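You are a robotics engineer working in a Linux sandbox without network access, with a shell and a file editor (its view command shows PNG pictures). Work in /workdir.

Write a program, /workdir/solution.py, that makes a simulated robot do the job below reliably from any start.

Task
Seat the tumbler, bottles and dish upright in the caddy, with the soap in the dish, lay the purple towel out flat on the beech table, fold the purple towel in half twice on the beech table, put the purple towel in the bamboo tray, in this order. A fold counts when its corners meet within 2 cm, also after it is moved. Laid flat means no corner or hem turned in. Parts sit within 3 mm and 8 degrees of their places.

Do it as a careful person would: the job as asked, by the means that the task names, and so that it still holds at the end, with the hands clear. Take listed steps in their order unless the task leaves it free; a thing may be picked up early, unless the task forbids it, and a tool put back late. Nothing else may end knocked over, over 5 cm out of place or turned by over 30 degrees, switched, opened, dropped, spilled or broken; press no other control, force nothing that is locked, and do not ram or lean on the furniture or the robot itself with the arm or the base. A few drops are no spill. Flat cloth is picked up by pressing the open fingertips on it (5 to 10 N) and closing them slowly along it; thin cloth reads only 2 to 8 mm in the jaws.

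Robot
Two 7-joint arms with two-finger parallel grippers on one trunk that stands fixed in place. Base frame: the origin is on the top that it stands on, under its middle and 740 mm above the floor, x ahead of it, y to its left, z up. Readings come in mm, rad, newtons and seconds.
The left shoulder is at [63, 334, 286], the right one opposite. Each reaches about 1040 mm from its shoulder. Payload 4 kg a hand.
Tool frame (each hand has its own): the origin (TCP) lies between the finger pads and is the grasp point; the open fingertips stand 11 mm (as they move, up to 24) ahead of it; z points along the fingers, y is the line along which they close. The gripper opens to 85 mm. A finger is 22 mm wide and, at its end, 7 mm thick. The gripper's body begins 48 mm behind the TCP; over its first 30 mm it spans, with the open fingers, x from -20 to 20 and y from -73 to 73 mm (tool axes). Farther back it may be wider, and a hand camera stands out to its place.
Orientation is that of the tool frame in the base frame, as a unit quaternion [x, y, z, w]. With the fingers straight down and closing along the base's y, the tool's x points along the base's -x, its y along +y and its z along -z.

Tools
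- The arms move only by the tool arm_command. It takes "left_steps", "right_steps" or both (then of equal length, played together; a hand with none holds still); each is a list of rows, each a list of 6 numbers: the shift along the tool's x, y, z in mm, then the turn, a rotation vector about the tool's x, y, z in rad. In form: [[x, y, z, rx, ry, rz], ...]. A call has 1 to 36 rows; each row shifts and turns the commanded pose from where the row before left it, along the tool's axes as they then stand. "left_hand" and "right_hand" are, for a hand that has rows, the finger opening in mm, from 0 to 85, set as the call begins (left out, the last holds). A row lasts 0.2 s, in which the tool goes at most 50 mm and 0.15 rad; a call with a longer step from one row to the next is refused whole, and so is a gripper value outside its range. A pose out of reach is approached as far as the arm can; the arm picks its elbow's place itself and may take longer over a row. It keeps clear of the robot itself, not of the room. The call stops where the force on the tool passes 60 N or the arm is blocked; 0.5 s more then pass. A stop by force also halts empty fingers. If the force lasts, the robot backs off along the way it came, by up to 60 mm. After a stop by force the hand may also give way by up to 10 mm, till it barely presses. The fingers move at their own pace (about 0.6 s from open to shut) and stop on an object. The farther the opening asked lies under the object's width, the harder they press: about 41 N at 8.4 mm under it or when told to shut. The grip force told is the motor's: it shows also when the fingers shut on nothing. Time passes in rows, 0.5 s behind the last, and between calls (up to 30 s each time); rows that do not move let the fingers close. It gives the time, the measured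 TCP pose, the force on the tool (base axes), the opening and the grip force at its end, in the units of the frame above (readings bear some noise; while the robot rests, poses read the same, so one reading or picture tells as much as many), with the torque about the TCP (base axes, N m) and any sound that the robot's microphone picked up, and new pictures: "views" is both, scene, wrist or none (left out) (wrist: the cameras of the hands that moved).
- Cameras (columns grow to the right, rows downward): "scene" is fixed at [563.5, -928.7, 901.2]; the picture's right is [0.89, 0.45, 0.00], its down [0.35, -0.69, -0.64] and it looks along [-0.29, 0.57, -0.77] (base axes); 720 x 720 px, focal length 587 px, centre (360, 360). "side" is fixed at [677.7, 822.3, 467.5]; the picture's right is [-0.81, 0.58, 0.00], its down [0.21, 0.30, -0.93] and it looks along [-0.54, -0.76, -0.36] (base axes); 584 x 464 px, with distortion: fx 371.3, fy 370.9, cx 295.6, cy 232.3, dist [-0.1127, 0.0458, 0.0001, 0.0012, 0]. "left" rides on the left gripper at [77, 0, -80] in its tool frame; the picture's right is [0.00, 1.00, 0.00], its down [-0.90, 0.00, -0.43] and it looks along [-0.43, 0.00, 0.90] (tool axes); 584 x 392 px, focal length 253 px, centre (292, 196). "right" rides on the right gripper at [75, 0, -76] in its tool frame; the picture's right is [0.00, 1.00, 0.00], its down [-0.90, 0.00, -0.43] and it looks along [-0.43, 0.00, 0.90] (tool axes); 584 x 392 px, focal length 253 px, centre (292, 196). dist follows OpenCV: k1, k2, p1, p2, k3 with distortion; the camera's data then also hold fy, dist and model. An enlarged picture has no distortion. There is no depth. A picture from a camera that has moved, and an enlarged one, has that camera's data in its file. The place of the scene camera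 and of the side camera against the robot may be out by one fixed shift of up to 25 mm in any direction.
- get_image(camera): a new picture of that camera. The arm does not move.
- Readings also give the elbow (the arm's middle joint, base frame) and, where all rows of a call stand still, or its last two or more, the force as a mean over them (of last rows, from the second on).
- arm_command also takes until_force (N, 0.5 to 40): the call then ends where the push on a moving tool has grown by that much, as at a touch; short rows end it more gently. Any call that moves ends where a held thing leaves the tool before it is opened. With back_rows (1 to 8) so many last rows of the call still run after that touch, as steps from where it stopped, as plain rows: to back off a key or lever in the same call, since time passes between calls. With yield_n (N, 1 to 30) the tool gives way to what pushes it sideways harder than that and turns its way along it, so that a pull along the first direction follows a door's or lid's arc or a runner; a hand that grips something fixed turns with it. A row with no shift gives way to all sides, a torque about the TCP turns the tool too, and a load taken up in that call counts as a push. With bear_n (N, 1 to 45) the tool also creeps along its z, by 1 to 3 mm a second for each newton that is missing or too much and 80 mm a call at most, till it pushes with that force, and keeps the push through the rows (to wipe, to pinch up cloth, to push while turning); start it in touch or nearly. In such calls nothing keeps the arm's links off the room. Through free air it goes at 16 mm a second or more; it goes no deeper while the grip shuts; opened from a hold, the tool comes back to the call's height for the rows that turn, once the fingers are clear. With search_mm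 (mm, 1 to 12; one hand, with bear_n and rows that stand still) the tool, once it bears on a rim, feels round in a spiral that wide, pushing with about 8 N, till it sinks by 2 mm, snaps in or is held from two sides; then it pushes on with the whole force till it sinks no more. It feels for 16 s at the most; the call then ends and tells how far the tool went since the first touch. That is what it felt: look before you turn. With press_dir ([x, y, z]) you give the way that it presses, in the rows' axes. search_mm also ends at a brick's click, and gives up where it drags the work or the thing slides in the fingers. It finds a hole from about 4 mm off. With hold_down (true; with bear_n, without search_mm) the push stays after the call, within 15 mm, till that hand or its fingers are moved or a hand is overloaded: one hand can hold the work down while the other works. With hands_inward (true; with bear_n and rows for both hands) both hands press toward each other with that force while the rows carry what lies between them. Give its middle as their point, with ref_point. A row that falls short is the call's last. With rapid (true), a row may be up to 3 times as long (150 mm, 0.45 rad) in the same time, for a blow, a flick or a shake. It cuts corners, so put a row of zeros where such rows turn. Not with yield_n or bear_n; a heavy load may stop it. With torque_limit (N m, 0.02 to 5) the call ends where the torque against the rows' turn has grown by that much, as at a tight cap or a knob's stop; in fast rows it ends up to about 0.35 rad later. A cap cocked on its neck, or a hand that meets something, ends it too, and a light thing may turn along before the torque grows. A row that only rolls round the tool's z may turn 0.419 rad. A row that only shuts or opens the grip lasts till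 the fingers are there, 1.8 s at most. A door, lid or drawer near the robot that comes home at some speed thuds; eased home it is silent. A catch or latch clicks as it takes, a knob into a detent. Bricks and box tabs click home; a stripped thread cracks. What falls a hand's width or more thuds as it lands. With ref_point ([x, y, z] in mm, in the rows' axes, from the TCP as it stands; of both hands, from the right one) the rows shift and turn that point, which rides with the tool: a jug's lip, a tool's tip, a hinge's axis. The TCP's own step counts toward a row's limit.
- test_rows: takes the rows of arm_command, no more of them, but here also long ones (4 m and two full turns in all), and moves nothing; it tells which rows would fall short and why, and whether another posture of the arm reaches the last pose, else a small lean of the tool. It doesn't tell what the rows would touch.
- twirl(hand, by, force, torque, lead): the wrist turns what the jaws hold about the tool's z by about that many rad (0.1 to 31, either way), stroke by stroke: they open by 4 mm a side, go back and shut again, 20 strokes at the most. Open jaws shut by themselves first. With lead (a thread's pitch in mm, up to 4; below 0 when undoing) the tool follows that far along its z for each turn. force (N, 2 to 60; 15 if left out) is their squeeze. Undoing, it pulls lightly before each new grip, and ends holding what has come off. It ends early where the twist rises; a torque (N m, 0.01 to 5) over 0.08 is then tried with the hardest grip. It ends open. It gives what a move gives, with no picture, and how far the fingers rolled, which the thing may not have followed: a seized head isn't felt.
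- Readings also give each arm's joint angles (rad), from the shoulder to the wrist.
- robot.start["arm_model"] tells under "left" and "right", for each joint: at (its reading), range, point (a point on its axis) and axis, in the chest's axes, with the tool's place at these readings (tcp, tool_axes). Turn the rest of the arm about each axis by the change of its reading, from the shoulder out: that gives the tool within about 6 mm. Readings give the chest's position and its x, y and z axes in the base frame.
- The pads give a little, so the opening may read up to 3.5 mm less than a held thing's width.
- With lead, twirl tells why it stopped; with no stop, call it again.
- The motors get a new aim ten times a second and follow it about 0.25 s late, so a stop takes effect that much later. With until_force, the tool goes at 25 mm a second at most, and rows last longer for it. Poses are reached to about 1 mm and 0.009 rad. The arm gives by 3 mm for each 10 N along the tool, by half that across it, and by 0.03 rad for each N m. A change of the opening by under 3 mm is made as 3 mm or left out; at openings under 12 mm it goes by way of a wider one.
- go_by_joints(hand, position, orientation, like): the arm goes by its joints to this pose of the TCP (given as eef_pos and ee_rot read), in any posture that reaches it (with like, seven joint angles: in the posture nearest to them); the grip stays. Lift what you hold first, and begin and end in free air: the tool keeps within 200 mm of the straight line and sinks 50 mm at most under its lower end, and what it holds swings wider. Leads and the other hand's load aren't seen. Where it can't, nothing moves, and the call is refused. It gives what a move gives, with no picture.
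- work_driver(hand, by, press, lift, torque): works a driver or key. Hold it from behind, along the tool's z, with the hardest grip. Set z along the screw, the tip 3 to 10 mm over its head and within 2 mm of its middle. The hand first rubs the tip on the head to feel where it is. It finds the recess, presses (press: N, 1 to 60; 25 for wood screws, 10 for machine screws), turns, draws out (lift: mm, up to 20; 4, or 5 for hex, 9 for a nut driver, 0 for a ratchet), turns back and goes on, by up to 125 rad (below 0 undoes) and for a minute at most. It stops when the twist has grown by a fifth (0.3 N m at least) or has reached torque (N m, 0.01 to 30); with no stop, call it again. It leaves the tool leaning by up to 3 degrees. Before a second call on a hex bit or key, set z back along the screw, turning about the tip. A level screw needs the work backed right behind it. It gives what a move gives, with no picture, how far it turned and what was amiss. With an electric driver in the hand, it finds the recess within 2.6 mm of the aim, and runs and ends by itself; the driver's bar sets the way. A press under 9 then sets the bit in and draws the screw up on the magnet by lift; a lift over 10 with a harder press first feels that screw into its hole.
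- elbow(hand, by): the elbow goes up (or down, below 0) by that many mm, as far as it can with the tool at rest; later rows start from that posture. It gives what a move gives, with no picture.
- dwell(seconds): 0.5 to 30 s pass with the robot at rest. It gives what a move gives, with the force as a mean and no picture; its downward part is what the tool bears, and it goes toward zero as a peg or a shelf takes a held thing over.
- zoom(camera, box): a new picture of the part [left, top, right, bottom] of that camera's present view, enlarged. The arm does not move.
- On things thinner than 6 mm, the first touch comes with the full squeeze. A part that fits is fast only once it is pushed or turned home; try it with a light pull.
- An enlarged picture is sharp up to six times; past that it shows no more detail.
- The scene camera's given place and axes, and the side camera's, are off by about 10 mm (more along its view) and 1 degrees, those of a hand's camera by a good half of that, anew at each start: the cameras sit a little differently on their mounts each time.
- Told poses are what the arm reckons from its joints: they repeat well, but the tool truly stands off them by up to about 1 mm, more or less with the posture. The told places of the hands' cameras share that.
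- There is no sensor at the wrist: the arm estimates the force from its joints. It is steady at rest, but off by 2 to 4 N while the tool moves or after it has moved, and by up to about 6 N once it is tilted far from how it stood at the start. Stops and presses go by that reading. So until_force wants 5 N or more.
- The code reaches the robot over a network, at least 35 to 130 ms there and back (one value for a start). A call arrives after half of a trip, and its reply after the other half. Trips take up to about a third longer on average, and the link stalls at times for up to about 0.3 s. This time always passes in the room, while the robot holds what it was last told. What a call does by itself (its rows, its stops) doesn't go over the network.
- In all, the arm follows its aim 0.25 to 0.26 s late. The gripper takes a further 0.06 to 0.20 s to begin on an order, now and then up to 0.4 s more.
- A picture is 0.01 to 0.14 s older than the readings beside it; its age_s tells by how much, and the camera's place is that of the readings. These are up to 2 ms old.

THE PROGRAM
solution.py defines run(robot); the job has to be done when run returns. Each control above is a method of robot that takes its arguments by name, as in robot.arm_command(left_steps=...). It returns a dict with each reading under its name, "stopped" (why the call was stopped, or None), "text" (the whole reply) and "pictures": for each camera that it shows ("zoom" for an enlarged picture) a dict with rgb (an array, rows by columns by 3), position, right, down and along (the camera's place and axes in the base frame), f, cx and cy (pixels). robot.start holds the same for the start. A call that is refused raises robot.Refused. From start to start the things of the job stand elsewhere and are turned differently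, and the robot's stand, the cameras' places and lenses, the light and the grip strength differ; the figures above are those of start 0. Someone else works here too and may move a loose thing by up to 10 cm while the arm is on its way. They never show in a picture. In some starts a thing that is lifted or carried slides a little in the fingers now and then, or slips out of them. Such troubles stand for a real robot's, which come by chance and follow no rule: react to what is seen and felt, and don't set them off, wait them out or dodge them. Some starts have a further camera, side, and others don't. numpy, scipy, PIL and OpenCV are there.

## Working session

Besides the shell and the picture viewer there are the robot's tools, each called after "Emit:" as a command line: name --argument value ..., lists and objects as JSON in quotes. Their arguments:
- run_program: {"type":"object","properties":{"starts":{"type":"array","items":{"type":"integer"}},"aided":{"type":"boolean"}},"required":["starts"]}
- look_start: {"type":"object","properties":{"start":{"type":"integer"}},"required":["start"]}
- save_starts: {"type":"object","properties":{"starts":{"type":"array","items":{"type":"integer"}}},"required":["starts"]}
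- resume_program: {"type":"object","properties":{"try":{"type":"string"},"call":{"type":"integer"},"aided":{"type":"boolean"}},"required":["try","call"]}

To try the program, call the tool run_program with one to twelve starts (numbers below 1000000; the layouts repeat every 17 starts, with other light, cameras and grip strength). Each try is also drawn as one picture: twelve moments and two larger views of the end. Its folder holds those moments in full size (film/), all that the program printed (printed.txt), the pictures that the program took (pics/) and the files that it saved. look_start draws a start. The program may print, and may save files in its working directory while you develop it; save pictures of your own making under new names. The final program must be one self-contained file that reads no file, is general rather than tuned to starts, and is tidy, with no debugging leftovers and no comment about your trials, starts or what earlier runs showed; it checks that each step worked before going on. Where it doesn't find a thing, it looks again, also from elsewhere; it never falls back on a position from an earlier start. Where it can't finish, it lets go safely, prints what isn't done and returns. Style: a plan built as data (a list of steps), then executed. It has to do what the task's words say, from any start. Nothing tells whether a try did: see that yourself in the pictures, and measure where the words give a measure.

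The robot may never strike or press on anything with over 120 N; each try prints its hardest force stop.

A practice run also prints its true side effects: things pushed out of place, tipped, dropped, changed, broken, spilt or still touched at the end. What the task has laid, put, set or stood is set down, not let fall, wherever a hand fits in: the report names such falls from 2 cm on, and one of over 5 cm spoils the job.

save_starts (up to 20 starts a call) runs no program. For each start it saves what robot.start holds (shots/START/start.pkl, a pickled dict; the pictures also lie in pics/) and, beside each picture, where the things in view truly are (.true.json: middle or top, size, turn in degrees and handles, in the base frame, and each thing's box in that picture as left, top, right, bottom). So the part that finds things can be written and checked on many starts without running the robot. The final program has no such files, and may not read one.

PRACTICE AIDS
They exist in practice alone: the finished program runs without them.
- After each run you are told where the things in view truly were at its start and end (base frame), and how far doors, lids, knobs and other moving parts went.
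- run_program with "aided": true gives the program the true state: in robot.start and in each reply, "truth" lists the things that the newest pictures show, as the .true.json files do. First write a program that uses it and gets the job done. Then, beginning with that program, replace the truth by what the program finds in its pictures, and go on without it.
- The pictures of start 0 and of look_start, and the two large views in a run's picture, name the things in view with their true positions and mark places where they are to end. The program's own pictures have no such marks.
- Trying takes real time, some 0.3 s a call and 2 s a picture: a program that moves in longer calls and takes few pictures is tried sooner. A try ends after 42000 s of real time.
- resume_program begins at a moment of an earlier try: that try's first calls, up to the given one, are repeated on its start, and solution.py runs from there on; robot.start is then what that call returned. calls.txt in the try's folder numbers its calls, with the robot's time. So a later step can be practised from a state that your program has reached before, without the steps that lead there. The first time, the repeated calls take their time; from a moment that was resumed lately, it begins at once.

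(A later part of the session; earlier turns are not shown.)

```bash
cd /workdir; cat dev/p3_towel.py | sed -n 1,380p
```

```text
# ---------------------------------------------------------------- seeing the towel

TOWEL_LONG, TOWEL_SHORT, CLOTH = 497., 300., 4.

# A convex corner of an outline: where it is, its angle, its index on the outline and the directions of its sides.
Corner = namedtuple('Corner', 'point angle index sides')


class Edge(namedtuple('Edge', 'start end whole')):
    """A straight stretch of an outline, with the cloth on its left; `whole` if it is a full side of the towel."""

    @property
    def size(self):
        return length(self.end - self.start)

    @property
    def outward(self):
        return -across(unit(self.end - self.start))


def cloth_mask(view):
    """The patch of purplish pixels that holds the most surely purple ones."""
    red, green, blue = view.logs()
    sure = ndimage.binary_opening((red + blue - 2 * green > 0.3) & (blue > red - 0.05), iterations=2)
    likely = ndimage.binary_opening((red + blue - 2 * green > 0.22) & (blue > green - 0.02) & (red > green + 0.03))
    labels, _ = ndimage.label(sure | likely)
    areas = np.bincount(labels[sure], minlength=1)
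    if areas.max() < 600:
        raise Trouble('the towel is not in view')
    return ndimage.binary_fill_holes(labels == areas.argmax())


def tip_ray(view, distance):
    """The line of sight to the middle of the lowest finger's length of a hanging cloth."""
    rays = view.ray(np.argwhere(cloth_mask(view))[:, ::-1])
    lowest = rays[np.argmin(rays[:, 2] / length(rays[:, :2]))]
    return unit(rays[length(rays - lowest) < 42 / distance].mean(axis=0))


def meeting_point(origins, rays):
    """The point nearest to some lines of sight, and its greatest distance from one of them."""
    aside = np.eye(3) - np.einsum('ni,nj->nij', rays, rays)
    point = np.linalg.solve(aside.sum(axis=0), np.einsum('nij,nj->i', aside, origins))
    return point, length(np.einsum('nij,nj->ni', aside, point - origins)).max()


class Outline:
    """The outline of the purple cloth in a view, taken as lying at the given height."""

    SPACING = 2.

    def __init__(self, view, height=CLOTH):
        self.view, self.height = view, height
        contours, _ = cv2.findContours(cloth_mask(view).astype(np.uint8), cv2.RETR_EXTERNAL, cv2.CHAIN_APPROX_NONE)
        pixels = max(contours, key=len)[::-1, 0].astype(float)
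        pixels = self._sharpened(ndimage.gaussian_filter1d(pixels, 1., axis=0, mode='wrap'))
        points = view.on_plane(pixels, height)[:, :2]
        if cross(points, np.roll(points, -1, axis=0)).sum() < 0:
            points = points[::-1]
        points = np.vstack([points, points[:1]])
        arc = np.r_[0, np.cumsum(length(np.diff(points, axis=0)))]
        self.points = np.array([np.interp(np.arange(0, arc[-1], self.SPACING), arc, c) for c in points.T]).T
        self.seen = view.clear(view.pixel(lifted(self.points, height)))
        moments = cv2.moments(self.points.astype(np.float32))
        self.area = moments['m00']
        self.middle = np.array([moments['m10'], moments['m01']]) / self.area

    def _sharpened(self, pixels):
        """Moves each outline pixel to where the colour changes most."""
        rgb = cv2.GaussianBlur(self.view.rgb.astype(np.float32), (0, 0), 0.8)
        tint = (rgb[..., 2] - rgb[..., 1]) / (rgb.sum(axis=2) + 30)
        normal = across(unit(np.roll(pixels, -2, axis=0) - np.roll(pixels, 2, axis=0)))
        offsets = np.arange(-3, 3.1, 0.5)
        change = np.abs(np.gradient(sample(tint, pixels[:, None] + offsets[:, None] * normal[:, None]), axis=1)) ** 2
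        shift = change @ offsets / (change.sum(axis=1) + 1e-9)
        return pixels + ndimage.gaussian_filter1d(shift, 1., mode='wrap')[:, None] * normal

    def along(self, index, start, stop):
        """Indices of the outline from `start` to `stop` mm past an index (before it, where negative)."""
        steps = np.arange(abs(start), abs(stop) + 1, self.SPACING) * np.sign(stop) / self.SPACING
        return (index + steps.astype(int)) % len(self.points)

    def inward(self, index, span=50):
        """The direction that halves the outline's angle at an index."""
        ends = self.points[[self.along(index, span, span)[0], self.along(index, span, -span)[0]]]
        back, ahead = unit(ends - self.points[index])[::-1]
        return direction(bearing(ahead) + (bearing(back) - bearing(ahead)) % 360 / 2)

    def depth(self, point):
        """How far inside the outline a point lies."""
        return cv2.pointPolygonTest(self.points.astype(np.float32), tuple(map(float, point)), True)

    def corners(self, least, most):
        """Sharp convex corners with straight edges."""
        before, after = (np.roll(self.points, k, axis=0) - self.points for k in (12, -12))
        bend = np.degrees(np.arctan2(cross(after, before), np.sum(after * before, axis=1))) % 360
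        found = []
        for index in np.flatnonzero((bend == ndimage.minimum_filter1d(bend, 25, mode='wrap')) & (bend < 135)):
            sides = [self.along(index, 8, reach) for reach in (50, -50)]
            if not all(self.seen[side].all() for side in sides):
                continue
            lines = [fit_line(self.points[side]) for side in sides]
            (p, u, rough_u), (q, v, rough_v) = lines
            angle = np.degrees(np.arccos(np.clip(u @ v, -1, 1)))
            if not least < angle < most or max(rough_u, rough_v) > 2.:
                continue
            point = p + u * cross(q - p, v) / cross(u, v)
            if length(point - self.points[index]) < 9:
                found.append(Corner(point, angle, index, (u, v)))
        return found

    def straight_run(self, index, way, tolerance=10.):
        """Where the outline stops running straight from an index, forward or back (way 1 or -1)."""
        indices = self.along(index, 8, way * 540)
        for count in range(20, len(indices), 2):
            points = self.points[indices[:count]]
            chord = unit(points[-1] - points[0])
            if np.abs(cross(chord, points - points[0])).max() > tolerance or not self.seen[indices[count]]:
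                break
        return self.points[indices[count - 6]]

    def edges(self):
        """The straight stretches that begin at a square corner and are long enough to hold the towel by."""
        corners, found = self.corners(75, 105), []
        for corner, way in product(corners, (1, -1)):
            end = self.straight_run(corner.index, way)
            mates = [c.point for c in corners if length(c.point - end) < 30]
            end = mates[0] if mates else end
            size = length(end - corner.point)
            whole = bool(mates) and min(abs(size - TOWEL_LONG), abs(size - TOWEL_SHORT)) < 15
            if size > 190:
                found.append(Edge(*(corner.point, end)[::way], whole))
        return found

    def rectangle(self):
        """The least rectangle round the outline: middle, direction of its side nearest to x, and its two sizes."""
        middle, sizes, angle = cv2.minAreaRect(self.points.astype(np.float32))
        quarters = round(angle / 90)
        return np.array(middle), direction(angle - 90 * quarters), np.array(sizes[::-1] if quarters % 2 else sizes)

    def quadrangle(self):
        """Where the lines along the four sides meet: the rear right corner, then on round to the left."""
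        middle, way, sizes = self.rectangle()
        local, lines = (self.points - middle) @ np.column_stack([way, across(way)]), []
        for axis, sign in ((0, -1), (1, -1), (0, 1), (1, 1)):
            side = (sign * local[:, axis] > 0) & (np.abs(local[:, 1 - axis]) < sizes[1 - axis] / 2 - 30)
            lines.append(fit_line(self.points[side])[:2])
        return np.array([p + u * cross(q - p, v) / cross(u, v) for (p, u), (q, v) in zip(lines, lines[1:] + lines[:1])])

    def is_oblong(self, sizes, slack):
        """Whether the outline is a rectangle of these sizes, the first along x, with all its corners out."""
        if not self.seen.all() or np.abs(self.rectangle()[2] - sizes).max() > 40:
            return False
        corners = self.quadrangle()
        sides = np.roll(corners, -1, axis=0) - corners
        strays = np.abs([cross(unit(side), self.points - corner) for side, corner in zip(sides, corners)]).min(axis=0)
        NOTE('oblong', length(sides), np.diff(length(corners[:2] - corners[2:])), strays.max(), np.array([-self.depth(c) for c in corners]))
        return max(np.abs(length(sides) - np.tile(sizes, 2)).max(), strays.max(), *(-self.depth(c) - 2 for c in corners),
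                   np.ptp(length(corners[:2] - corners[2:])) / 2.5) < slack


def track(points, shift, outlines):
    """Points of a cloth's rim have slid by about `shift`: returns a function that tells where any point has gone."""
    middle = points.mean(axis=0)
    shown = [outline.view.clear(outline.view.pixel(lifted(points + shift, outline.height)), 12) for outline in outlines]

    def moved(change, what):
        return middle + shift + change[:2] + (what - middle) @ turn((0, 0, change[2]))[:2, :2].T

    def misses(change):
        depths = [outline.depth(point) for outline, use in zip(outlines, shown) for point in moved(change, points[use])]
        return np.r_[depths, change / (10, 10, 2)]

    def slopes(change):
        return np.column_stack([misses(change + step) - misses(change - step) for step in np.eye(3)]) / 2

    change = np.zeros(3)
    for scale in (15, 3):
        change = least_squares(misses, change, slopes, loss='cauchy', f_scale=scale).x
    NOTE('track', change, np.sum(shown, axis=1), np.mean(np.abs(misses(change)) < 3))
    return partial(moved, change)


def corner_spread(view, corner, sides, height):
    """How far apart the corners of a folded cloth's layers lie, as far as they show in a close view from above.
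    The top layer's edges are the innermost sharp steps in the shading; the other layers show as tips of the outline."""
    scale, slants = np.arange(-20, 80, 0.5), np.arange(-0.3, 0.31, 0.02)
    grid = np.stack(np.meshgrid(scale, scale, indexing='ij'), axis=-1)
    pixels = view.pixel(lifted(corner + grid @ sides, height))
    cloth, shade = sample(cloth_mask(view).astype(float), pixels) > 0.5, sample(view.logs(0.6).mean(axis=0), pixels)
    shade[~ndimage.binary_erosion(cloth, iterations=2, border_value=1)] = np.median(shade[cloth]) - 0.6
    rows, edges = np.flatnonzero(np.abs(scale - 35) < 18), []
    for image in (shade.T, shade):
        steps = ndimage.gaussian_filter(image, 1.4, order=(0, 1)) - ndimage.gaussian_filter(image, (1.4, 4), order=(0, 1))
        lines = np.arange(len(scale))[:, None, None] + slants[:, None] * (rows - rows.mean())
        strength = np.abs(sample(steps, np.stack(np.broadcast_arrays(lines, rows), axis=-1)).mean(axis=-1))
        first = max(np.flatnonzero(strength.max(axis=1) > 0.011).max() - 10, 0)
        line, slant = np.unravel_index(strength[first:].argmax(), strength[first:].shape)
        edges.append((scale[first + line] - 35 * slants[slant], slants[slant]))
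    (a, slant_a), (b, slant_b) = edges
    tips = [grid[cloth][np.argmin(grid[cloth] @ direction(angle))] for angle in range(20, 71, 10)]
    points = np.vstack([np.linalg.solve([[1, -slant_a], [-slant_b, 1]], [a, b]), *tips])
    NOTE('spread', points[0], np.unique(points[1:], axis=0).tolist())
    return length(points[:, None] - points).max()


def fit_line(points):
    """A point of the best line, its direction from the first point to the last, and the points' scatter about it."""
    middle = points.mean(axis=0)
    way = np.linalg.svd(points - middle, full_matrices=False)[2][0]
    way = way * np.sign(way @ (points[-1] - points[0]))
    return middle, way, cross(way, points - middle).std()


# ---------------------------------------------------------------- handling the towel

FINGERTIP = 23.     # ahead of the TCP
PINCH_OPENING, PINCH_FORCE, HEM_INSET = 60, 9, 42.
STACK_OPENING = 80
DRAWN = 30.     # how far a pinch at an edge draws the cloth in
HALVED, QUARTERED = (247., 300.), (249., 153.)
CORNERS_APART = 18.5
TRAY_INSIDE, TRAY_FLOOR = np.array([288., 188.]), 6.
UPRIGHT = np.zeros(2)
FLAT_REAR = 64.
HANG_X, HANG_Y, HANG_HEIGHT, TIP_HEIGHT = 440., -50., 775., 240.

# A fold carries the edge between the `near` corners (the right hand's, then the left's) over onto the `far` ones. The
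# hands pinch at `grips` and let go at `aims`, each given as (inward from its corner, along the edge toward the left hand).
# `fullness` shapes their arc. The outer layer of the second fold has the longer way round and falls short; the first
# fold is laid a little askew, which shares that out between the upper and the lower half of the stack.
Fold = namedtuple('Fold', 'layers near far opening grips aims fullness')
FIRST_FOLD = Fold(1, (1, 2), (0, 3), 60, ((22, 16), (22, -16)), ((65, 7), (54, -21)), (0.96, 0.85, 0.9, 0.8, 0.8, 1))
SECOND_FOLD = Fold(2, (2, 3), (1, 0), STACK_OPENING, ((28, 28), (28, -16)), ((77, 34), (77, -11)), (0.96, 0.92, 0.9, 0.93, 0.97, 1))


def fingertip(pose):
    return pose.position + FINGERTIP * pose.axes[:, 2]


def level(hand, position, roll, tilt=90., swing=0.):
    """A pose that points toward the other arm's side, with the camera below (roll 0) or above (roll 180)."""
    return Pose(np.array(position, float), 180 + swing + SIDE[hand] * (90 - roll), tilt * direction(swing - 90 * SIDE[hand]))


def from_the_front(hang, x, y):
    """Legs that hang a cloth down before the table and draw it over the front edge till the hands are at (x, y)."""
    up = [(TABLE_FRONT - 30, y, hang + 45)] + 4 * [(TABLE_FRONT + 55, y, hang + 45)] + [(TABLE_FRONT + 55, y, hang - 50)]
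    out = [(TABLE_FRONT + 40 - hang + slope * share * hang, y, share * hang) for share, slope in ((0.7, 0.85), (0.47, 0.7), (0.24, 0.6))]
    return up, out + [(x + 50, y, CLOTH + 36), (x - 3, y, CLOTH + 24), (x, y, CLOTH + 8)]


def with_a_sweep(hang, start, end):
    """Legs that hang a cloth over `start`, brush its hem along the table, and draw it down till the hands are at `end`."""
    start, end = np.array(start, float), np.array(end, float)
    way = unit(end - start)
    return ([(*(start + 60 * way), hang + 50), (*start, hang + 35)],
            [(*(start + 100 * way), hang - 35), (*(end - 30 * way), CLOTH + 36), (*(end + 3 * way), CLOTH + 24), (*end, CLOTH + 8)])


class TowelWork:
    """Works the towel in the free lane of the table between the caddy (at y = low) and the tray (at y = high)."""

    def __init__(self, arms):
        self.arms, self.tray = arms, None
        self.low = self.high = self.middle = self.flat_y = self.fold_y = 0.
        self.spot, self.view = None, None       # where the towel is expected, and its picture if it has lain still since
        self.hangs = self.lays = 0              # how often it has been hung up, and laid out since then
        self.slack = 0.                         # added to what the checks allow, as the tries go by

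    # ---- looking

    def mark_out(self, caddy):
        """Finds the tray and the lane, and has the hands keep off the caddy from now on."""
        self.low = caddy.place(CUBE * caddy.kind.size / 2)[:, 1].max()
        self.arms.move({RIGHT: self.arms.reachable(RIGHT, (400, self.low - 100, 330), 180)})
        self.arms.obstacles = np.vstack([TRUNK_SHAPE] + [balls(*caddy.place([(-110, 0, z), (110, 0, z)]), 42) for z in (14, 64)])
        self.find_tray()
        self.spot = (330, self.flat_y)

    def find_tray(self):
        """Looks for the tray where it was last seen, then from further places."""
        arms, views = self.arms, []
        first = self.tray.position[:2] if self.tray else np.array([390., 250.])
        for shifts in (((0, 70), (0, -40)), ((-60, 230), (40, -170))):
            for shift in shifts:
                arms.move({LEFT: arms.reachable(LEFT, (*(first + shift), 340), 270)}, openings={LEFT: WIDE_OPEN}, rest=1)
                views.append(arms.view(LEFT))
            tray, share = find_rims(TRAY, views)
            NOTE('tray', tray.position, bearing(tray.axes[:, 0]), share)
            if share > 0.5:
                break
        else:
            raise Trouble('the tray was not found')
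        self.tray = Thing(TRAY, tray.position * (1, 1, 0), turn((0, 0, wrap(2 * bearing(tray.axes[:, 0])) / 2)))
        self.high = self.tray.points[:, 1].min() - 3
        self.middle = (self.low + self.high) / 2
        self.flat_y = float(np.clip(-60., self.low + 180, self.high - 165))
        self.fold_y = float(np.clip(-50., self.low + 230, self.high - 192))

    def has_lane(self):
        return self.tray is not None and self.high - self.low > TOWEL_SHORT + 40

    def park(self, hand):
        return self.arms.reachable(hand, (400, self.middle + 340 * SIDE[hand], 330), 180)

    def park_both(self):
        self.arms.move({hand: self.park(hand) for hand in HANDS})
        for hand in HANDS:
            self.arms.straighten(hand)

    def is_parked(self):
        return all(length(self.arms.position(hand) - self.park(hand).position) < 30 for hand in HANDS)

    def onlooker(self, spot):
        return LEFT if spot[1] > self.high - 100 else RIGHT

    def survey(self):
        """The view that shows most of the towel, taken with the hands empty."""
        arms, spot, outlines = self.arms, self.spot, []
        spares = [(430, self.high), (430, self.low), (200, self.middle), (330, self.middle)]
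        for yaw, height in ((270, 370), (180, 420), (270, 440), (180, 440), (270, 440)):
            hand = self.onlooker(spot)
            arms.move({hand: arms.reachable(hand, (*(spot - 20 * direction(yaw)), height), yaw), OTHER[hand]: self.park(OTHER[hand])},
                      openings={hand: WIDE_OPEN})
            try:
                outlines.append(Outline(arms.view(hand)))
            except Trouble:
                spares.append(spares.pop(0))
                spot = spares[-1]
                continue
            if outlines[-1].seen.all() or len(outlines) == 3:
                break
            spot = np.clip(outlines[-1].middle, (220, self.low), (480, self.high + 100))
        if not outlines:
            raise Trouble('the towel was not found')
        return max(outlines, key=lambda outline: (outline.seen.all(), outline.area)).view

    def outline(self, height=CLOTH):
        self.view = self.view or self.survey()
        return Outline(self.view, height)

    def expect(self, x, y):
        """Notes that the towel is about to be moved to there."""
        self.spot, self.view = (x, y), None

    def is_free(self, point, margin):
        return self.low + margin < point[1] < self.high - margin and 60 + margin < point[0] < TABLE_FRONT - margin

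    def within_tray(self, points, margin):
        return np.all(np.abs((points - self.tray.position[:2]) @ self.tray.axes[:2, :2]) < TRAY_INSIDE / 2 - margin)

    # ---- holding

    def holds(self, hand):
        return 0.9 < self.arms.opening(hand) < 45

    def carry(self, paths, step=35., **options):
        self.arms.move(paths, step=step, **options)
        if not all(self.holds(hand) for hand in paths):
            raise Trouble('the cloth slipped out')

    def pinch(self, paths, opening=PINCH_OPENING, force=PINCH_FORCE):
        """Brings the open fingertips down along the paths, presses them on the cloth and shuts them."""
        arms = self.arms
        for extra in (0, 4, 7):
            arms.move(paths, openings={hand: opening + extra for hand in paths})
            arms.grip({hand: opening + extra for hand in paths}, rows=2, bear_n=force + extra)
            arms.grip({hand: 0 for hand in paths}, bear_n=force + extra)
            paths = {hand: [arms.shifted(hand, 20 * UP), path[-1]] for hand, path in paths.items()
                     if not (arms.opening(hand) > 3.2 and self.holds(hand))}
            if not paths:
                return
        raise Trouble('the jaws caught no cloth')

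    def release(self, hands, opening=WIDE_OPEN, follow=(0., 0.)):
        """Lets go, moving by `follow` as the fingers open and keeping the lower finger off the table, and rises."""
        arms = self.arms
        arms.move({hand: arms.shifted(hand, (*follow, opening / 2 * abs(arms.axes(hand)[2, 1]))) for hand in hands},
```

```bash
cd /workdir; cat dev/p3_towel.py | sed -n 380,740p
```

```text
        arms.move({hand: arms.shifted(hand, (*follow, opening / 2 * abs(arms.axes(hand)[2, 1]))) for hand in hands},
                  step=10, rest=2, openings={hand: opening for hand in hands})
        self.rise(hands)

    def rise(self, hands):
        self.arms.move({hand: [self.arms.shifted(hand, 70 * UP), self.arms.in_the_open(hand, 260)] for hand in hands})

    def withdraw(self, hands):
        """Opens and parks some hands one by one; a hand that is hemmed in waits for the other."""
        arms = self.arms
        for hand in 2 * sorted(hands, key=lambda h: -arms.position(h)[2]):
            with suppress(Trouble):
                arms.move({hand: offset(arms.pose(hand), max(0, 200 - arms.position(hand)[2]) * UP)}, openings={hand: WIDE_OPEN})
                arms.move({hand: self.park(hand)})

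    def put_down(self):
        """Lowers whatever cloth the hands hold onto the lane, lets go and takes the hands away."""
        arms, self.view = self.arms, None
        holding = [hand for hand in HANDS if self.holds(hand)]
        if holding and max(arms.position(hand)[2] for hand in holding) > 90:
            self.withdraw(set(HANDS) - set(holding))
            aside = min(130, length(arms.position(LEFT) - arms.position(RIGHT)) / 2) * (len(holding) - 1)
            self.expect(370, self.middle)
            with suppress(Trouble):
                arms.move({hand: [arms.reachable(hand, (370, self.middle + aside * SIDE[hand], z), 180 + 90 * SIDE[hand] * (aside > 0))
                                  for z in (420, 70)] for hand in holding}, step=35)
        if holding:
            arms.grip({hand: 60 for hand in holding})
        self.withdraw(HANDS)

    # ---- from a heap to a towel folded along its diagonal

    def hang_from(self, outline):
        """One hand pinches the towel at one end, another at each try, and holds it up. Returns that hand."""
        arms = self.arms
        spots = {index: outline.points[index] + 40 * outline.inward(index) for index in range(0, len(outline.points), 3)}
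        free = [index for index, spot in spots.items() if self.is_free(spot, 40) or self.within_tray(spot, 48)]
        if not free:
            raise Trouble('no part of the towel lies free')
        index = max(free, key=lambda i: outline.points[i] @ direction(137 * (self.hangs - 1)))
        hand = LEFT if length(spots[index] - SHOULDER[LEFT][:2]) < 690 else RIGHT
        yaw = easier_yaw(hand, spots[index], bearing(outline.inward(index)))
        floor = TRAY_FLOOR * self.within_tray(spots[index], 0)
        self.park_both()
        self.pinch({hand: [arms.reachable(hand, (*spots[index], z + floor), yaw, direction(yaw), ahead=FINGERTIP)
                           for z in (180, 60, 12)]})
        self.carry({hand: [arms.at_height(hand, 330), level(hand, (HANG_X, HANG_Y, HANG_HEIGHT), 180)]}, rest=4)
        return hand

    def take_tip(self, hand):
        """Takes the lowest tip of the towel that hangs from the other hand, and returns the distance between the grips."""
        arms, holder, side = self.arms, OTHER[hand], SIDE[hand]

        def sight(shift):
            arms.move({hand: level(hand, (HANG_X + shift, HANG_Y + 190 * side, TIP_HEIGHT + 55), 0)},
                      openings={hand: WIDE_OPEN}, rest=1)
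            view = arms.view(hand)
            return view.origin, tip_ray(view, 270)

        for swing in (0, 0, 35, 35, -35, -35):
            if swing:
                self.carry({holder: level(holder, arms.position(holder), 180, swing=swing)}, rest=8)
            origin, ray = sight(0)
            rise = TIP_HEIGHT - origin[2] - ray[2] * (HANG_Y - origin[1]) / ray[1]
            lift = np.clip(arms.position(holder)[2] + (max(rise, -130) if rise < 25 else rise + 30), 470, HANG_HEIGHT + 40)
            self.carry({holder: level(holder, (HANG_X, HANG_Y, lift), 180, swing=swing)}, rest=2)
            if rise < -130 and lift > 470:
                continue
            tip, miss = meeting_point(*map(np.array, zip(sight(-80), sight(80))))
            if miss > 12 or length(tip - (HANG_X, HANG_Y, TIP_HEIGHT)) > 150 or tip[2] < 200:
                continue
            arms.move({hand: [level(hand, tip + (0, back * side, 0), 0) for back in (110, 50, -5)]}, step=30)
            arms.grip({hand: 0})
            if self.holds(hand):
                return length(arms.position(hand) - arms.position(holder))
        raise Trouble('the hanging tip was not caught')

    def hand_over(self, hand, distance):
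        """Both hands hold the towel: this one takes it up, and the other lets go."""
        arms, other, aside = self.arms, OTHER[hand], max(60., 0.25 * distance)
        self.carry({hand: [level(hand, (HANG_X, HANG_Y + aside * SIDE[hand], 520), 90),
                           level(hand, (HANG_X, HANG_Y, HANG_HEIGHT), 180)],
                    other: [level(other, (HANG_X, HANG_Y + aside * SIDE[other], 520), 90),
                            level(other, (HANG_X, HANG_Y + 1.6 * aside * SIDE[other], HANG_HEIGHT - 0.65 * distance), 0, 70)]})
        arms.grip({other: WIDE_OPEN})
        arms.move({other: arms.pose(other)._replace(position=arms.position(other) - 50 * arms.axes(other)[:, 2])}, rest=3)

    def lay_diagonal(self, distance):
        """The hands hold opposite corners: the towel is drawn out and laid down doubled, which bares a short edge."""
        arms, angle = self.arms, 72
        line, ahead = direction(angle), direction(angle - 90)
        yaws = {LEFT: angle + 180, RIGHT: angle + 40}
        end = np.array([400, max(self.low + 80, -260)])
        self.carry({hand: arms.reachable(hand, (400, -20 + 0.36 * distance * SIDE[hand], 480), yaws[hand],
                                         lean=np.array([0., -35. * SIDE[hand]])) for hand in HANDS})

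        def places(*stations):
            return {RIGHT: [arms.reachable(RIGHT, (*(end - back * ahead), z), yaws[RIGHT]) for back, z in stations],
                    LEFT: [arms.reachable(LEFT, (*(end - back * ahead + (distance - 8) * line), max(z, 70)), yaws[LEFT])
                           for back, z in stations]}
        self.carry(places((200, 420), (280, 350)), rest=3)
        self.carry(places((280, 290), (240, 235), (110, 110), (0, 42)))
        self.release([LEFT])

    def lay_by_ear(self):
        """The right hand holds a corner of the doubled towel: the left takes the next one, and they lay the towel out."""
        arms, held = self.arms, self.arms.position(RIGHT)[:2]
        arms.move({LEFT: arms.reachable(LEFT, (*(held + (-90, 270)), 260), 270)}, openings={LEFT: WIDE_OPEN})
        ears = [corner for corner in Outline(arms.view(LEFT)).corners(70, 110)
                if 140 < length(corner.point - held) < TOWEL_SHORT + 10 and self.is_free(corner.point, 40)]
        if not ears:
            raise Trouble('no corner lies next to the held one')
        ear = min(ears, key=lambda corner: corner.point[0])
        along, inward = sorted(ear.sides, key=lambda side: side @ (ear.point - held))
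        point = ear.point + 16 * along + HEM_INSET * inward
        hang = TOWEL_LONG - 50
        plan = self.plan_hold([point, point + 250 * along], 82, from_the_front(hang, FLAT_REAR + 45, self.flat_y), holding=RIGHT)
        for leg, hand in product((plan or [])[1:], HANDS):     # the pinch lies farther down the towel than the other grip
            leg[hand] = [offset(pose, -20 * SIDE[hand] * min(pose.position[2] / hang, 1) * UP) for pose in leg[hand]]
        self.drape(plan, (-10, 0), holding=RIGHT)

    def open_up(self, outline):
        """A hanging towel ends in a corner, and one that hangs from a corner ends in the opposite one."""
        self.hangs, self.lays = self.hangs + 1, 0
        hand = OTHER[self.hang_from(outline)]
        distance = self.take_tip(hand)
        for _ in range(5):
            self.hand_over(hand, distance)
            hand = OTHER[hand]
            distance = self.take_tip(hand)
            if distance > 495 and hand == LEFT:
                self.lay_diagonal(distance)
                return self.lay_by_ear()
        raise Trouble('no two opposite corners were caught')

    # ---- two hands side by side

    def abreast(self, stations, span, flips, tip=(0., 0.), pinching=False):
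        """Paths for the fingertips of both hands; a station is the place midway and the bearing from right to left."""
        paths = {hand: [] for hand in HANDS}
        for point, height, angle in stations:
            line = direction(angle)
            for spread in range(0, 31, 5):
                poses = {hand: self.arms.reachable(hand, (*(point + SIDE[hand] * span / 2 * line), height),
                                                   angle + flips[hand], line if pinching else None,
                                                   tip - SIDE[hand] * spread * line, FINGERTIP) for hand in HANDS}
                if arms_gap(poses) > 15:
                    break
            else:
                raise Trouble('the hands would touch')
            for hand, pose in poses.items():
                paths[hand].append(pose._replace(position=pose.position + 11 * np.sin(np.radians(length(pose.lean))) * UP))
        return paths

    def plan_abreast(self, span, *legs, holding=None):
        """Paths for legs of stations, each with its lean, with the hands turned as suits them best; None if none do."""
        plans = []
        for flips in ({LEFT: a, RIGHT: b + 20 * (holding == RIGHT)} for a, b in product((0, 180), repeat=2)):
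            try:
                paths = [self.abreast(stations, span - 3 * (n > 0), flips, tip, n == 0) for n, (stations, tip) in enumerate(legs)]
            except Trouble:
                continue
            if holding and abs(wrap(paths[0][holding][0].yaw - self.arms.pose(holding).yaw)) > 90:
                continue
            poses = {hand: [pose for path in paths for pose in path[hand]] for hand in HANDS}
            twist = np.abs(np.unwrap([[last_joint(hand, p) for p in poses[hand]] for hand in HANDS], period=360)).max()
            if twist < 160:
                plans.append((twist / 10 + sum(length(path[hand][-1].lean) for path in paths for hand in HANDS), paths))
        return min(plans, key=lambda plan: plan[0], default=(0, None))[1]

    def plan_hold(self, points, final, legs, thickness=CLOTH, holding=None, lift=100, tip=UPRIGHT):
        """Plans to pinch the towel across the line through two points and to carry it along legs of places;
        `final` is then the bearing from the right hand to the left."""
        first = final + wrap(2 * (bearing(points[1] - points[0]) - final)) / 2
        middle = np.mean(points, axis=0)
        legs = [([(np.array(place[:2]), place[2], final) for place in places], UPRIGHT) for places in legs]
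        legs[0][0][:0] = [(middle, lift, first)] if lift else []
        down = [(middle, z, first) for z in (200, 50, thickness - 1)]
        return self.plan_abreast(length(points[1] - points[0]), (down, tip), *legs, holding=holding)

    def take(self, plan, opening=PINCH_OPENING, force=PINCH_FORCE, holding=None):
        """Carries out the first two legs of a plan: the pinch and the lift."""
        if plan is None:
            raise Trouble('the hands cannot take this hold')
        if not holding:
            self.park_both()
        self.pinch({hand: path for hand, path in plan[0].items() if hand != holding}, opening, force)
        self.carry(plan[1], rest=3)

    def drape(self, plan, follow, holding=None):
        self.take(plan, holding=holding)
        self.carry(plan[2], step=30)
        self.release(HANDS, PINCH_OPENING + 10, follow)

    # ---- laying flat

    def hem_points(self, outline, edge):
        """The places nearest to an edge's ends where both fingers land on cloth that lies on the table."""
        along, inward, points = unit(edge.end - edge.start), -edge.outward, []
        for end, way in ((edge.start, along), (edge.end, -along)):
            for distance in range(16, 130, 4):
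                rim = outline.points[np.argmin(length(outline.points - end - distance * way)
                                               + 3 * np.abs((outline.points - end) @ way - distance))]
                point = rim + HEM_INSET * inward
                fingers = [point + k * PINCH_OPENING / 2 * inward for k in (-1, 1)]
                if outline.depth(fingers[1]) > 12 and all(self.is_free(f, 0) for f in fingers):
                    points.append(point)
                    break
        return points if len(points) == 2 and length(points[1] - points[0]) > 165 else None

    def plan_lay(self, outline, edge):
        """Plans to hang the towel from a short edge and lay it out along x, with that hem hanging over the table's front."""
        points = self.hem_points(outline, edge)
        if points is None:
            return None
        along = unit(edge.end - edge.start)
        y = self.flat_y + np.sign(along[1]) * ((np.mean(points, axis=0) - (edge.start + edge.end) / 2) @ along)
        hang = TOWEL_LONG - HEM_INSET - PINCH_OPENING / 2
        return self.plan_hold(points, 90, with_a_sweep(hang, (115, max(y, -80)), (TABLE_FRONT + 20, y)))

    def draw_back(self, edge):
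        """Presses two fingertips on the towel near its rear edge and slides it into its place."""
        arms, along = self.arms, unit(edge.start - edge.end)
        down, back = {}, {}
        for hand in HANDS:
            start = (edge.start + edge.end) / 2 - 35 * across(along) + 100 * SIDE[hand] * along
            end = np.array([FLAT_REAR + 35, self.flat_y + 100 * SIDE[hand]])
            last = arms.reachable(hand, (*end, CLOTH + 4), 180, lean=np.array([-15., 0.]), ahead=FINGERTIP)
            down[hand] = [last._replace(position=last.position + (*(start - end), rise)) for rise in (150, 40, 2)]
            back[hand] = np.r_[end - start, 0]
        self.park_both()
        arms.move(down, openings={hand: 0 for hand in HANDS})
        arms.grip({hand: 0 for hand in HANDS}, rows=2, bear_n=8)
        arms.move({hand: arms.pose(hand)._replace(position=arms.position(hand) + back[hand]) for hand in HANDS},
                  step=10, bear_n=8)
        self.rise(HANDS)

    def spread(self):
        """Brings the towel a stage nearer to lying flat, by the means that suits how it lies."""
        outline = self.outline()
        edges = [edge for edge in outline.edges() if edge.size < TOWEL_SHORT + 25 and outline.area > 90000]
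        NOTE('edges', *[(e.start.round().tolist(), e.end.round().tolist(), e.whole) for e in edges])
        self.expect(330, self.flat_y)
        self.slack += 0.2
        for edge in edges:
            if (edge.whole and edge.outward[0] < -0.9 and edge.start[0] + edge.end[0] > 2 * (FLAT_REAR + 20)
                    and outline.points[:, 0].max() > TABLE_FRONT + 5):
                return self.draw_back(edge)
        for edge in sorted(edges, key=lambda e: -2 * e.whole - e.size / 1000 - 1.2 * e.outward[0]):
            plan = self.lays < 2 and self.plan_lay(outline, edge)
            if plan:
                self.lays += 1
                return self.drape(plan, (30, 0))
        return self.open_up(outline)

    def is_flat(self):
        outline = self.outline()
        return (outline.is_oblong((TOWEL_LONG, TOWEL_SHORT - 3), 7 + self.slack)
                and outline.points[:, 0].max() < TABLE_FRONT + 12)

    # ---- folding

    def fold_over(self, fold, pull=(0., 0.)):
        """Pinches an edge, draws the towel along by `pull`, and lays the edge where the opposite one is then seen."""
        arms, height = self.arms, fold.layers * CLOTH
        outline = self.outline(height)
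        near, far = outline.quadrangle()[[fold.near, fold.far], :]
        way, line = unit(np.mean(far - near, axis=0)), unit(far[1] - far[0])
        points, goals, drawn = near + np.dot(fold.grips, (way, line)), far + np.dot(fold.aims, (-way, line)), pull - DRAWN * way
        start, end = points.mean(axis=0) + pull, goals.mean(axis=0) + drawn
        crease, radius = (start + end) / 2, length(end - start) / 2
        arc = [(*(crease - share * radius * np.cos(angle) * way), share * radius * np.sin(angle) + rise)
               for angle, share, rise in zip(np.radians([30, 60, 90, 120, 150, 180]), fold.fullness,
                                             np.linspace(2 * height, 11 * fold.layers + 12, 6))]
        plan = self.plan_hold(points, bearing(line), (arc[:3], arc[3:]), height, lift=0, tip=2.5 * fold.layers * way)
        self.expect(*(crease + radius * way * 0.65))
        self.take(plan, fold.opening, PINCH_FORCE + fold.layers - 1)
        rim = outline.points[(outline.points - far[1]) @ way > -45]
        moved = track(rim[::3], drawn, [Outline(arms.view(hand), height) for hand in HANDS])
        shifts = {hand: np.r_[goal - fingertip(plan[2][hand][-1])[:2], 0] for hand, goal in zip((RIGHT, LEFT), moved(goals))}
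        NOTE('far', *moved(far), 'shifts', *shifts.values())
        self.carry({hand: [offset(pose, shifts[hand]) for pose in plan[2][hand]] for hand in HANDS}, step=20)
        self.brush_open(way, {LEFT: 11 * fold.layers + 1, RIGHT: 15 * fold.layers - 3})

    def brush_open(self, way, tops):
        """Lets go of the hem that the pinch has turned up, and turns it down like a page with the shut fingers."""
        arms = self.arms
        arms.grip({hand: PINCH_OPENING for hand in HANDS}, rows=2)
        poses = arms.poses()

        def stroke(*stations):
            return {hand: [arms.reachable(hand, (*(fingertip(pose)[:2] + ahead * way), tops[hand] + rise), pose.yaw,
                                          lean=pose.lean, ahead=FINGERTIP)
                           for ahead, rise in stations] for hand, pose in poses.items()}
        arms.move(stroke((0, 47), (-33, 47)), step=25)
        LOOK(arms)
        arms.grip({hand: 0 for hand in HANDS})
        arms.move(stroke((-33, 1), (-5, 1), (25, 8), (50, 11), (85, 7)), step=10)
        LOOK(arms)
        self.rise(HANDS)

    def fold_lengthwise(self):
        """Folds the front half back, after drawing the towel so far forward that the fold comes to lie near the table's edge."""
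        rear = self.outline().quadrangle()[[0, 3]].mean(axis=0)
        self.fold_over(FIRST_FOLD, (TABLE_FRONT - HALVED[0] - DRAWN - 30, self.fold_y) - rear)

    def corners_meet(self, index, height):
        """Looks straight down on a corner of the folded towel, numbered as in its quadrangle."""
        arms, corners = self.arms, self.outline(height).quadrangle()
        corner, sides = corners[index], unit(corners[[(index + 1) % 4, index - 1]] - corners[index])
        hand, lean = self.onlooker(corners.mean(axis=0)), np.array([0., 12.])
        place = np.r_[corner, 330] - tool_axes(270, lean) @ arms.lenses[hand].origin
        arms.move({hand: arms.reachable(hand, place, 270, lean=lean), OTHER[hand]: self.park(OTHER[hand])},
                  openings={hand: WIDE_OPEN}, rest=1)
        view = arms.view(hand, lifted(corner + (30 + 50 * CUBE[:, :2]) @ sides, height))
        spread = corner_spread(view, corner, sides, height)
        NOTE('corner', index, corner, spread)
        return spread < CORNERS_APART + self.slack

    def is_halved(self):
        outline = self.outline(2 * CLOTH)
        return (outline.is_oblong(HALVED, 16 + self.slack) and outline.points[:, 1].max() < self.high - 28
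                and all(self.corners_meet(index, 2 * CLOTH) for index in (0, 3)))

    def fold_across(self):
        self.fold_over(SECOND_FOLD)

    def is_quartered(self):
        return self.outline(3 * CLOTH).is_oblong(QUARTERED, 15 + self.slack) and self.corners_meet(0, 4 * CLOTH)

    # ---- into the tray

    def put_in(self):
        """Pinches the folded towel along its last fold, and draws it down into the tray with its hems trailing."""
        arms, (middle, along, sizes) = self.arms, self.outline(4 * CLOTH).rectangle()
        self.park_both()
        self.find_tray()
        centre, axis, aside = self.tray.position[:2], self.tray.axes[:2, 0], self.tray.axes[:2, 1]
        points = middle + (sizes[1] / 2 - 55) * across(along) + np.outer((-85, 85), along)
        legs = [[(*(centre + y * aside), z) for y, z in leg] for leg in ([(-62, 105)], [(-56, 78), (-36, 56), (-8, 36), (7, 23)])]
        plans = (self.plan_hold(points, bearing(sign * axis), legs, 4 * CLOTH + 2) for sign in (1, -1))
        plan = next(filter(None, plans), None)
        self.take(plan, STACK_OPENING, PINCH_FORCE + 3)
        self.expect(*centre)
        self.carry(plan[2], step=10)
        for opening, shift, drop in ((0, 0, 0), (40, 11, 2), (60, 10, 4), (STACK_OPENING, 9, 7)):   # draws out what was pinched up
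            arms.move({hand: offset(arms.pose(hand), (*(shift * aside), -drop)) for hand in HANDS}, step=6, rest=2,
                      openings={hand: opening for hand in HANDS}, bear_n=PINCH_FORCE + 4)
        self.rise(HANDS)

    def is_in_tray(self):
        outline = self.outline(TRAY_FLOOR + 3 * CLOTH)
        NOTE('in tray', *outline.rectangle(), outline.area)
        return (self.within_tray(outline.points, -4) and np.abs(outline.rectangle()[2] - QUARTERED).max() < 25 + self.slack
                and self.corners_meet(0, TRAY_FLOOR + 4 * CLOTH))
```

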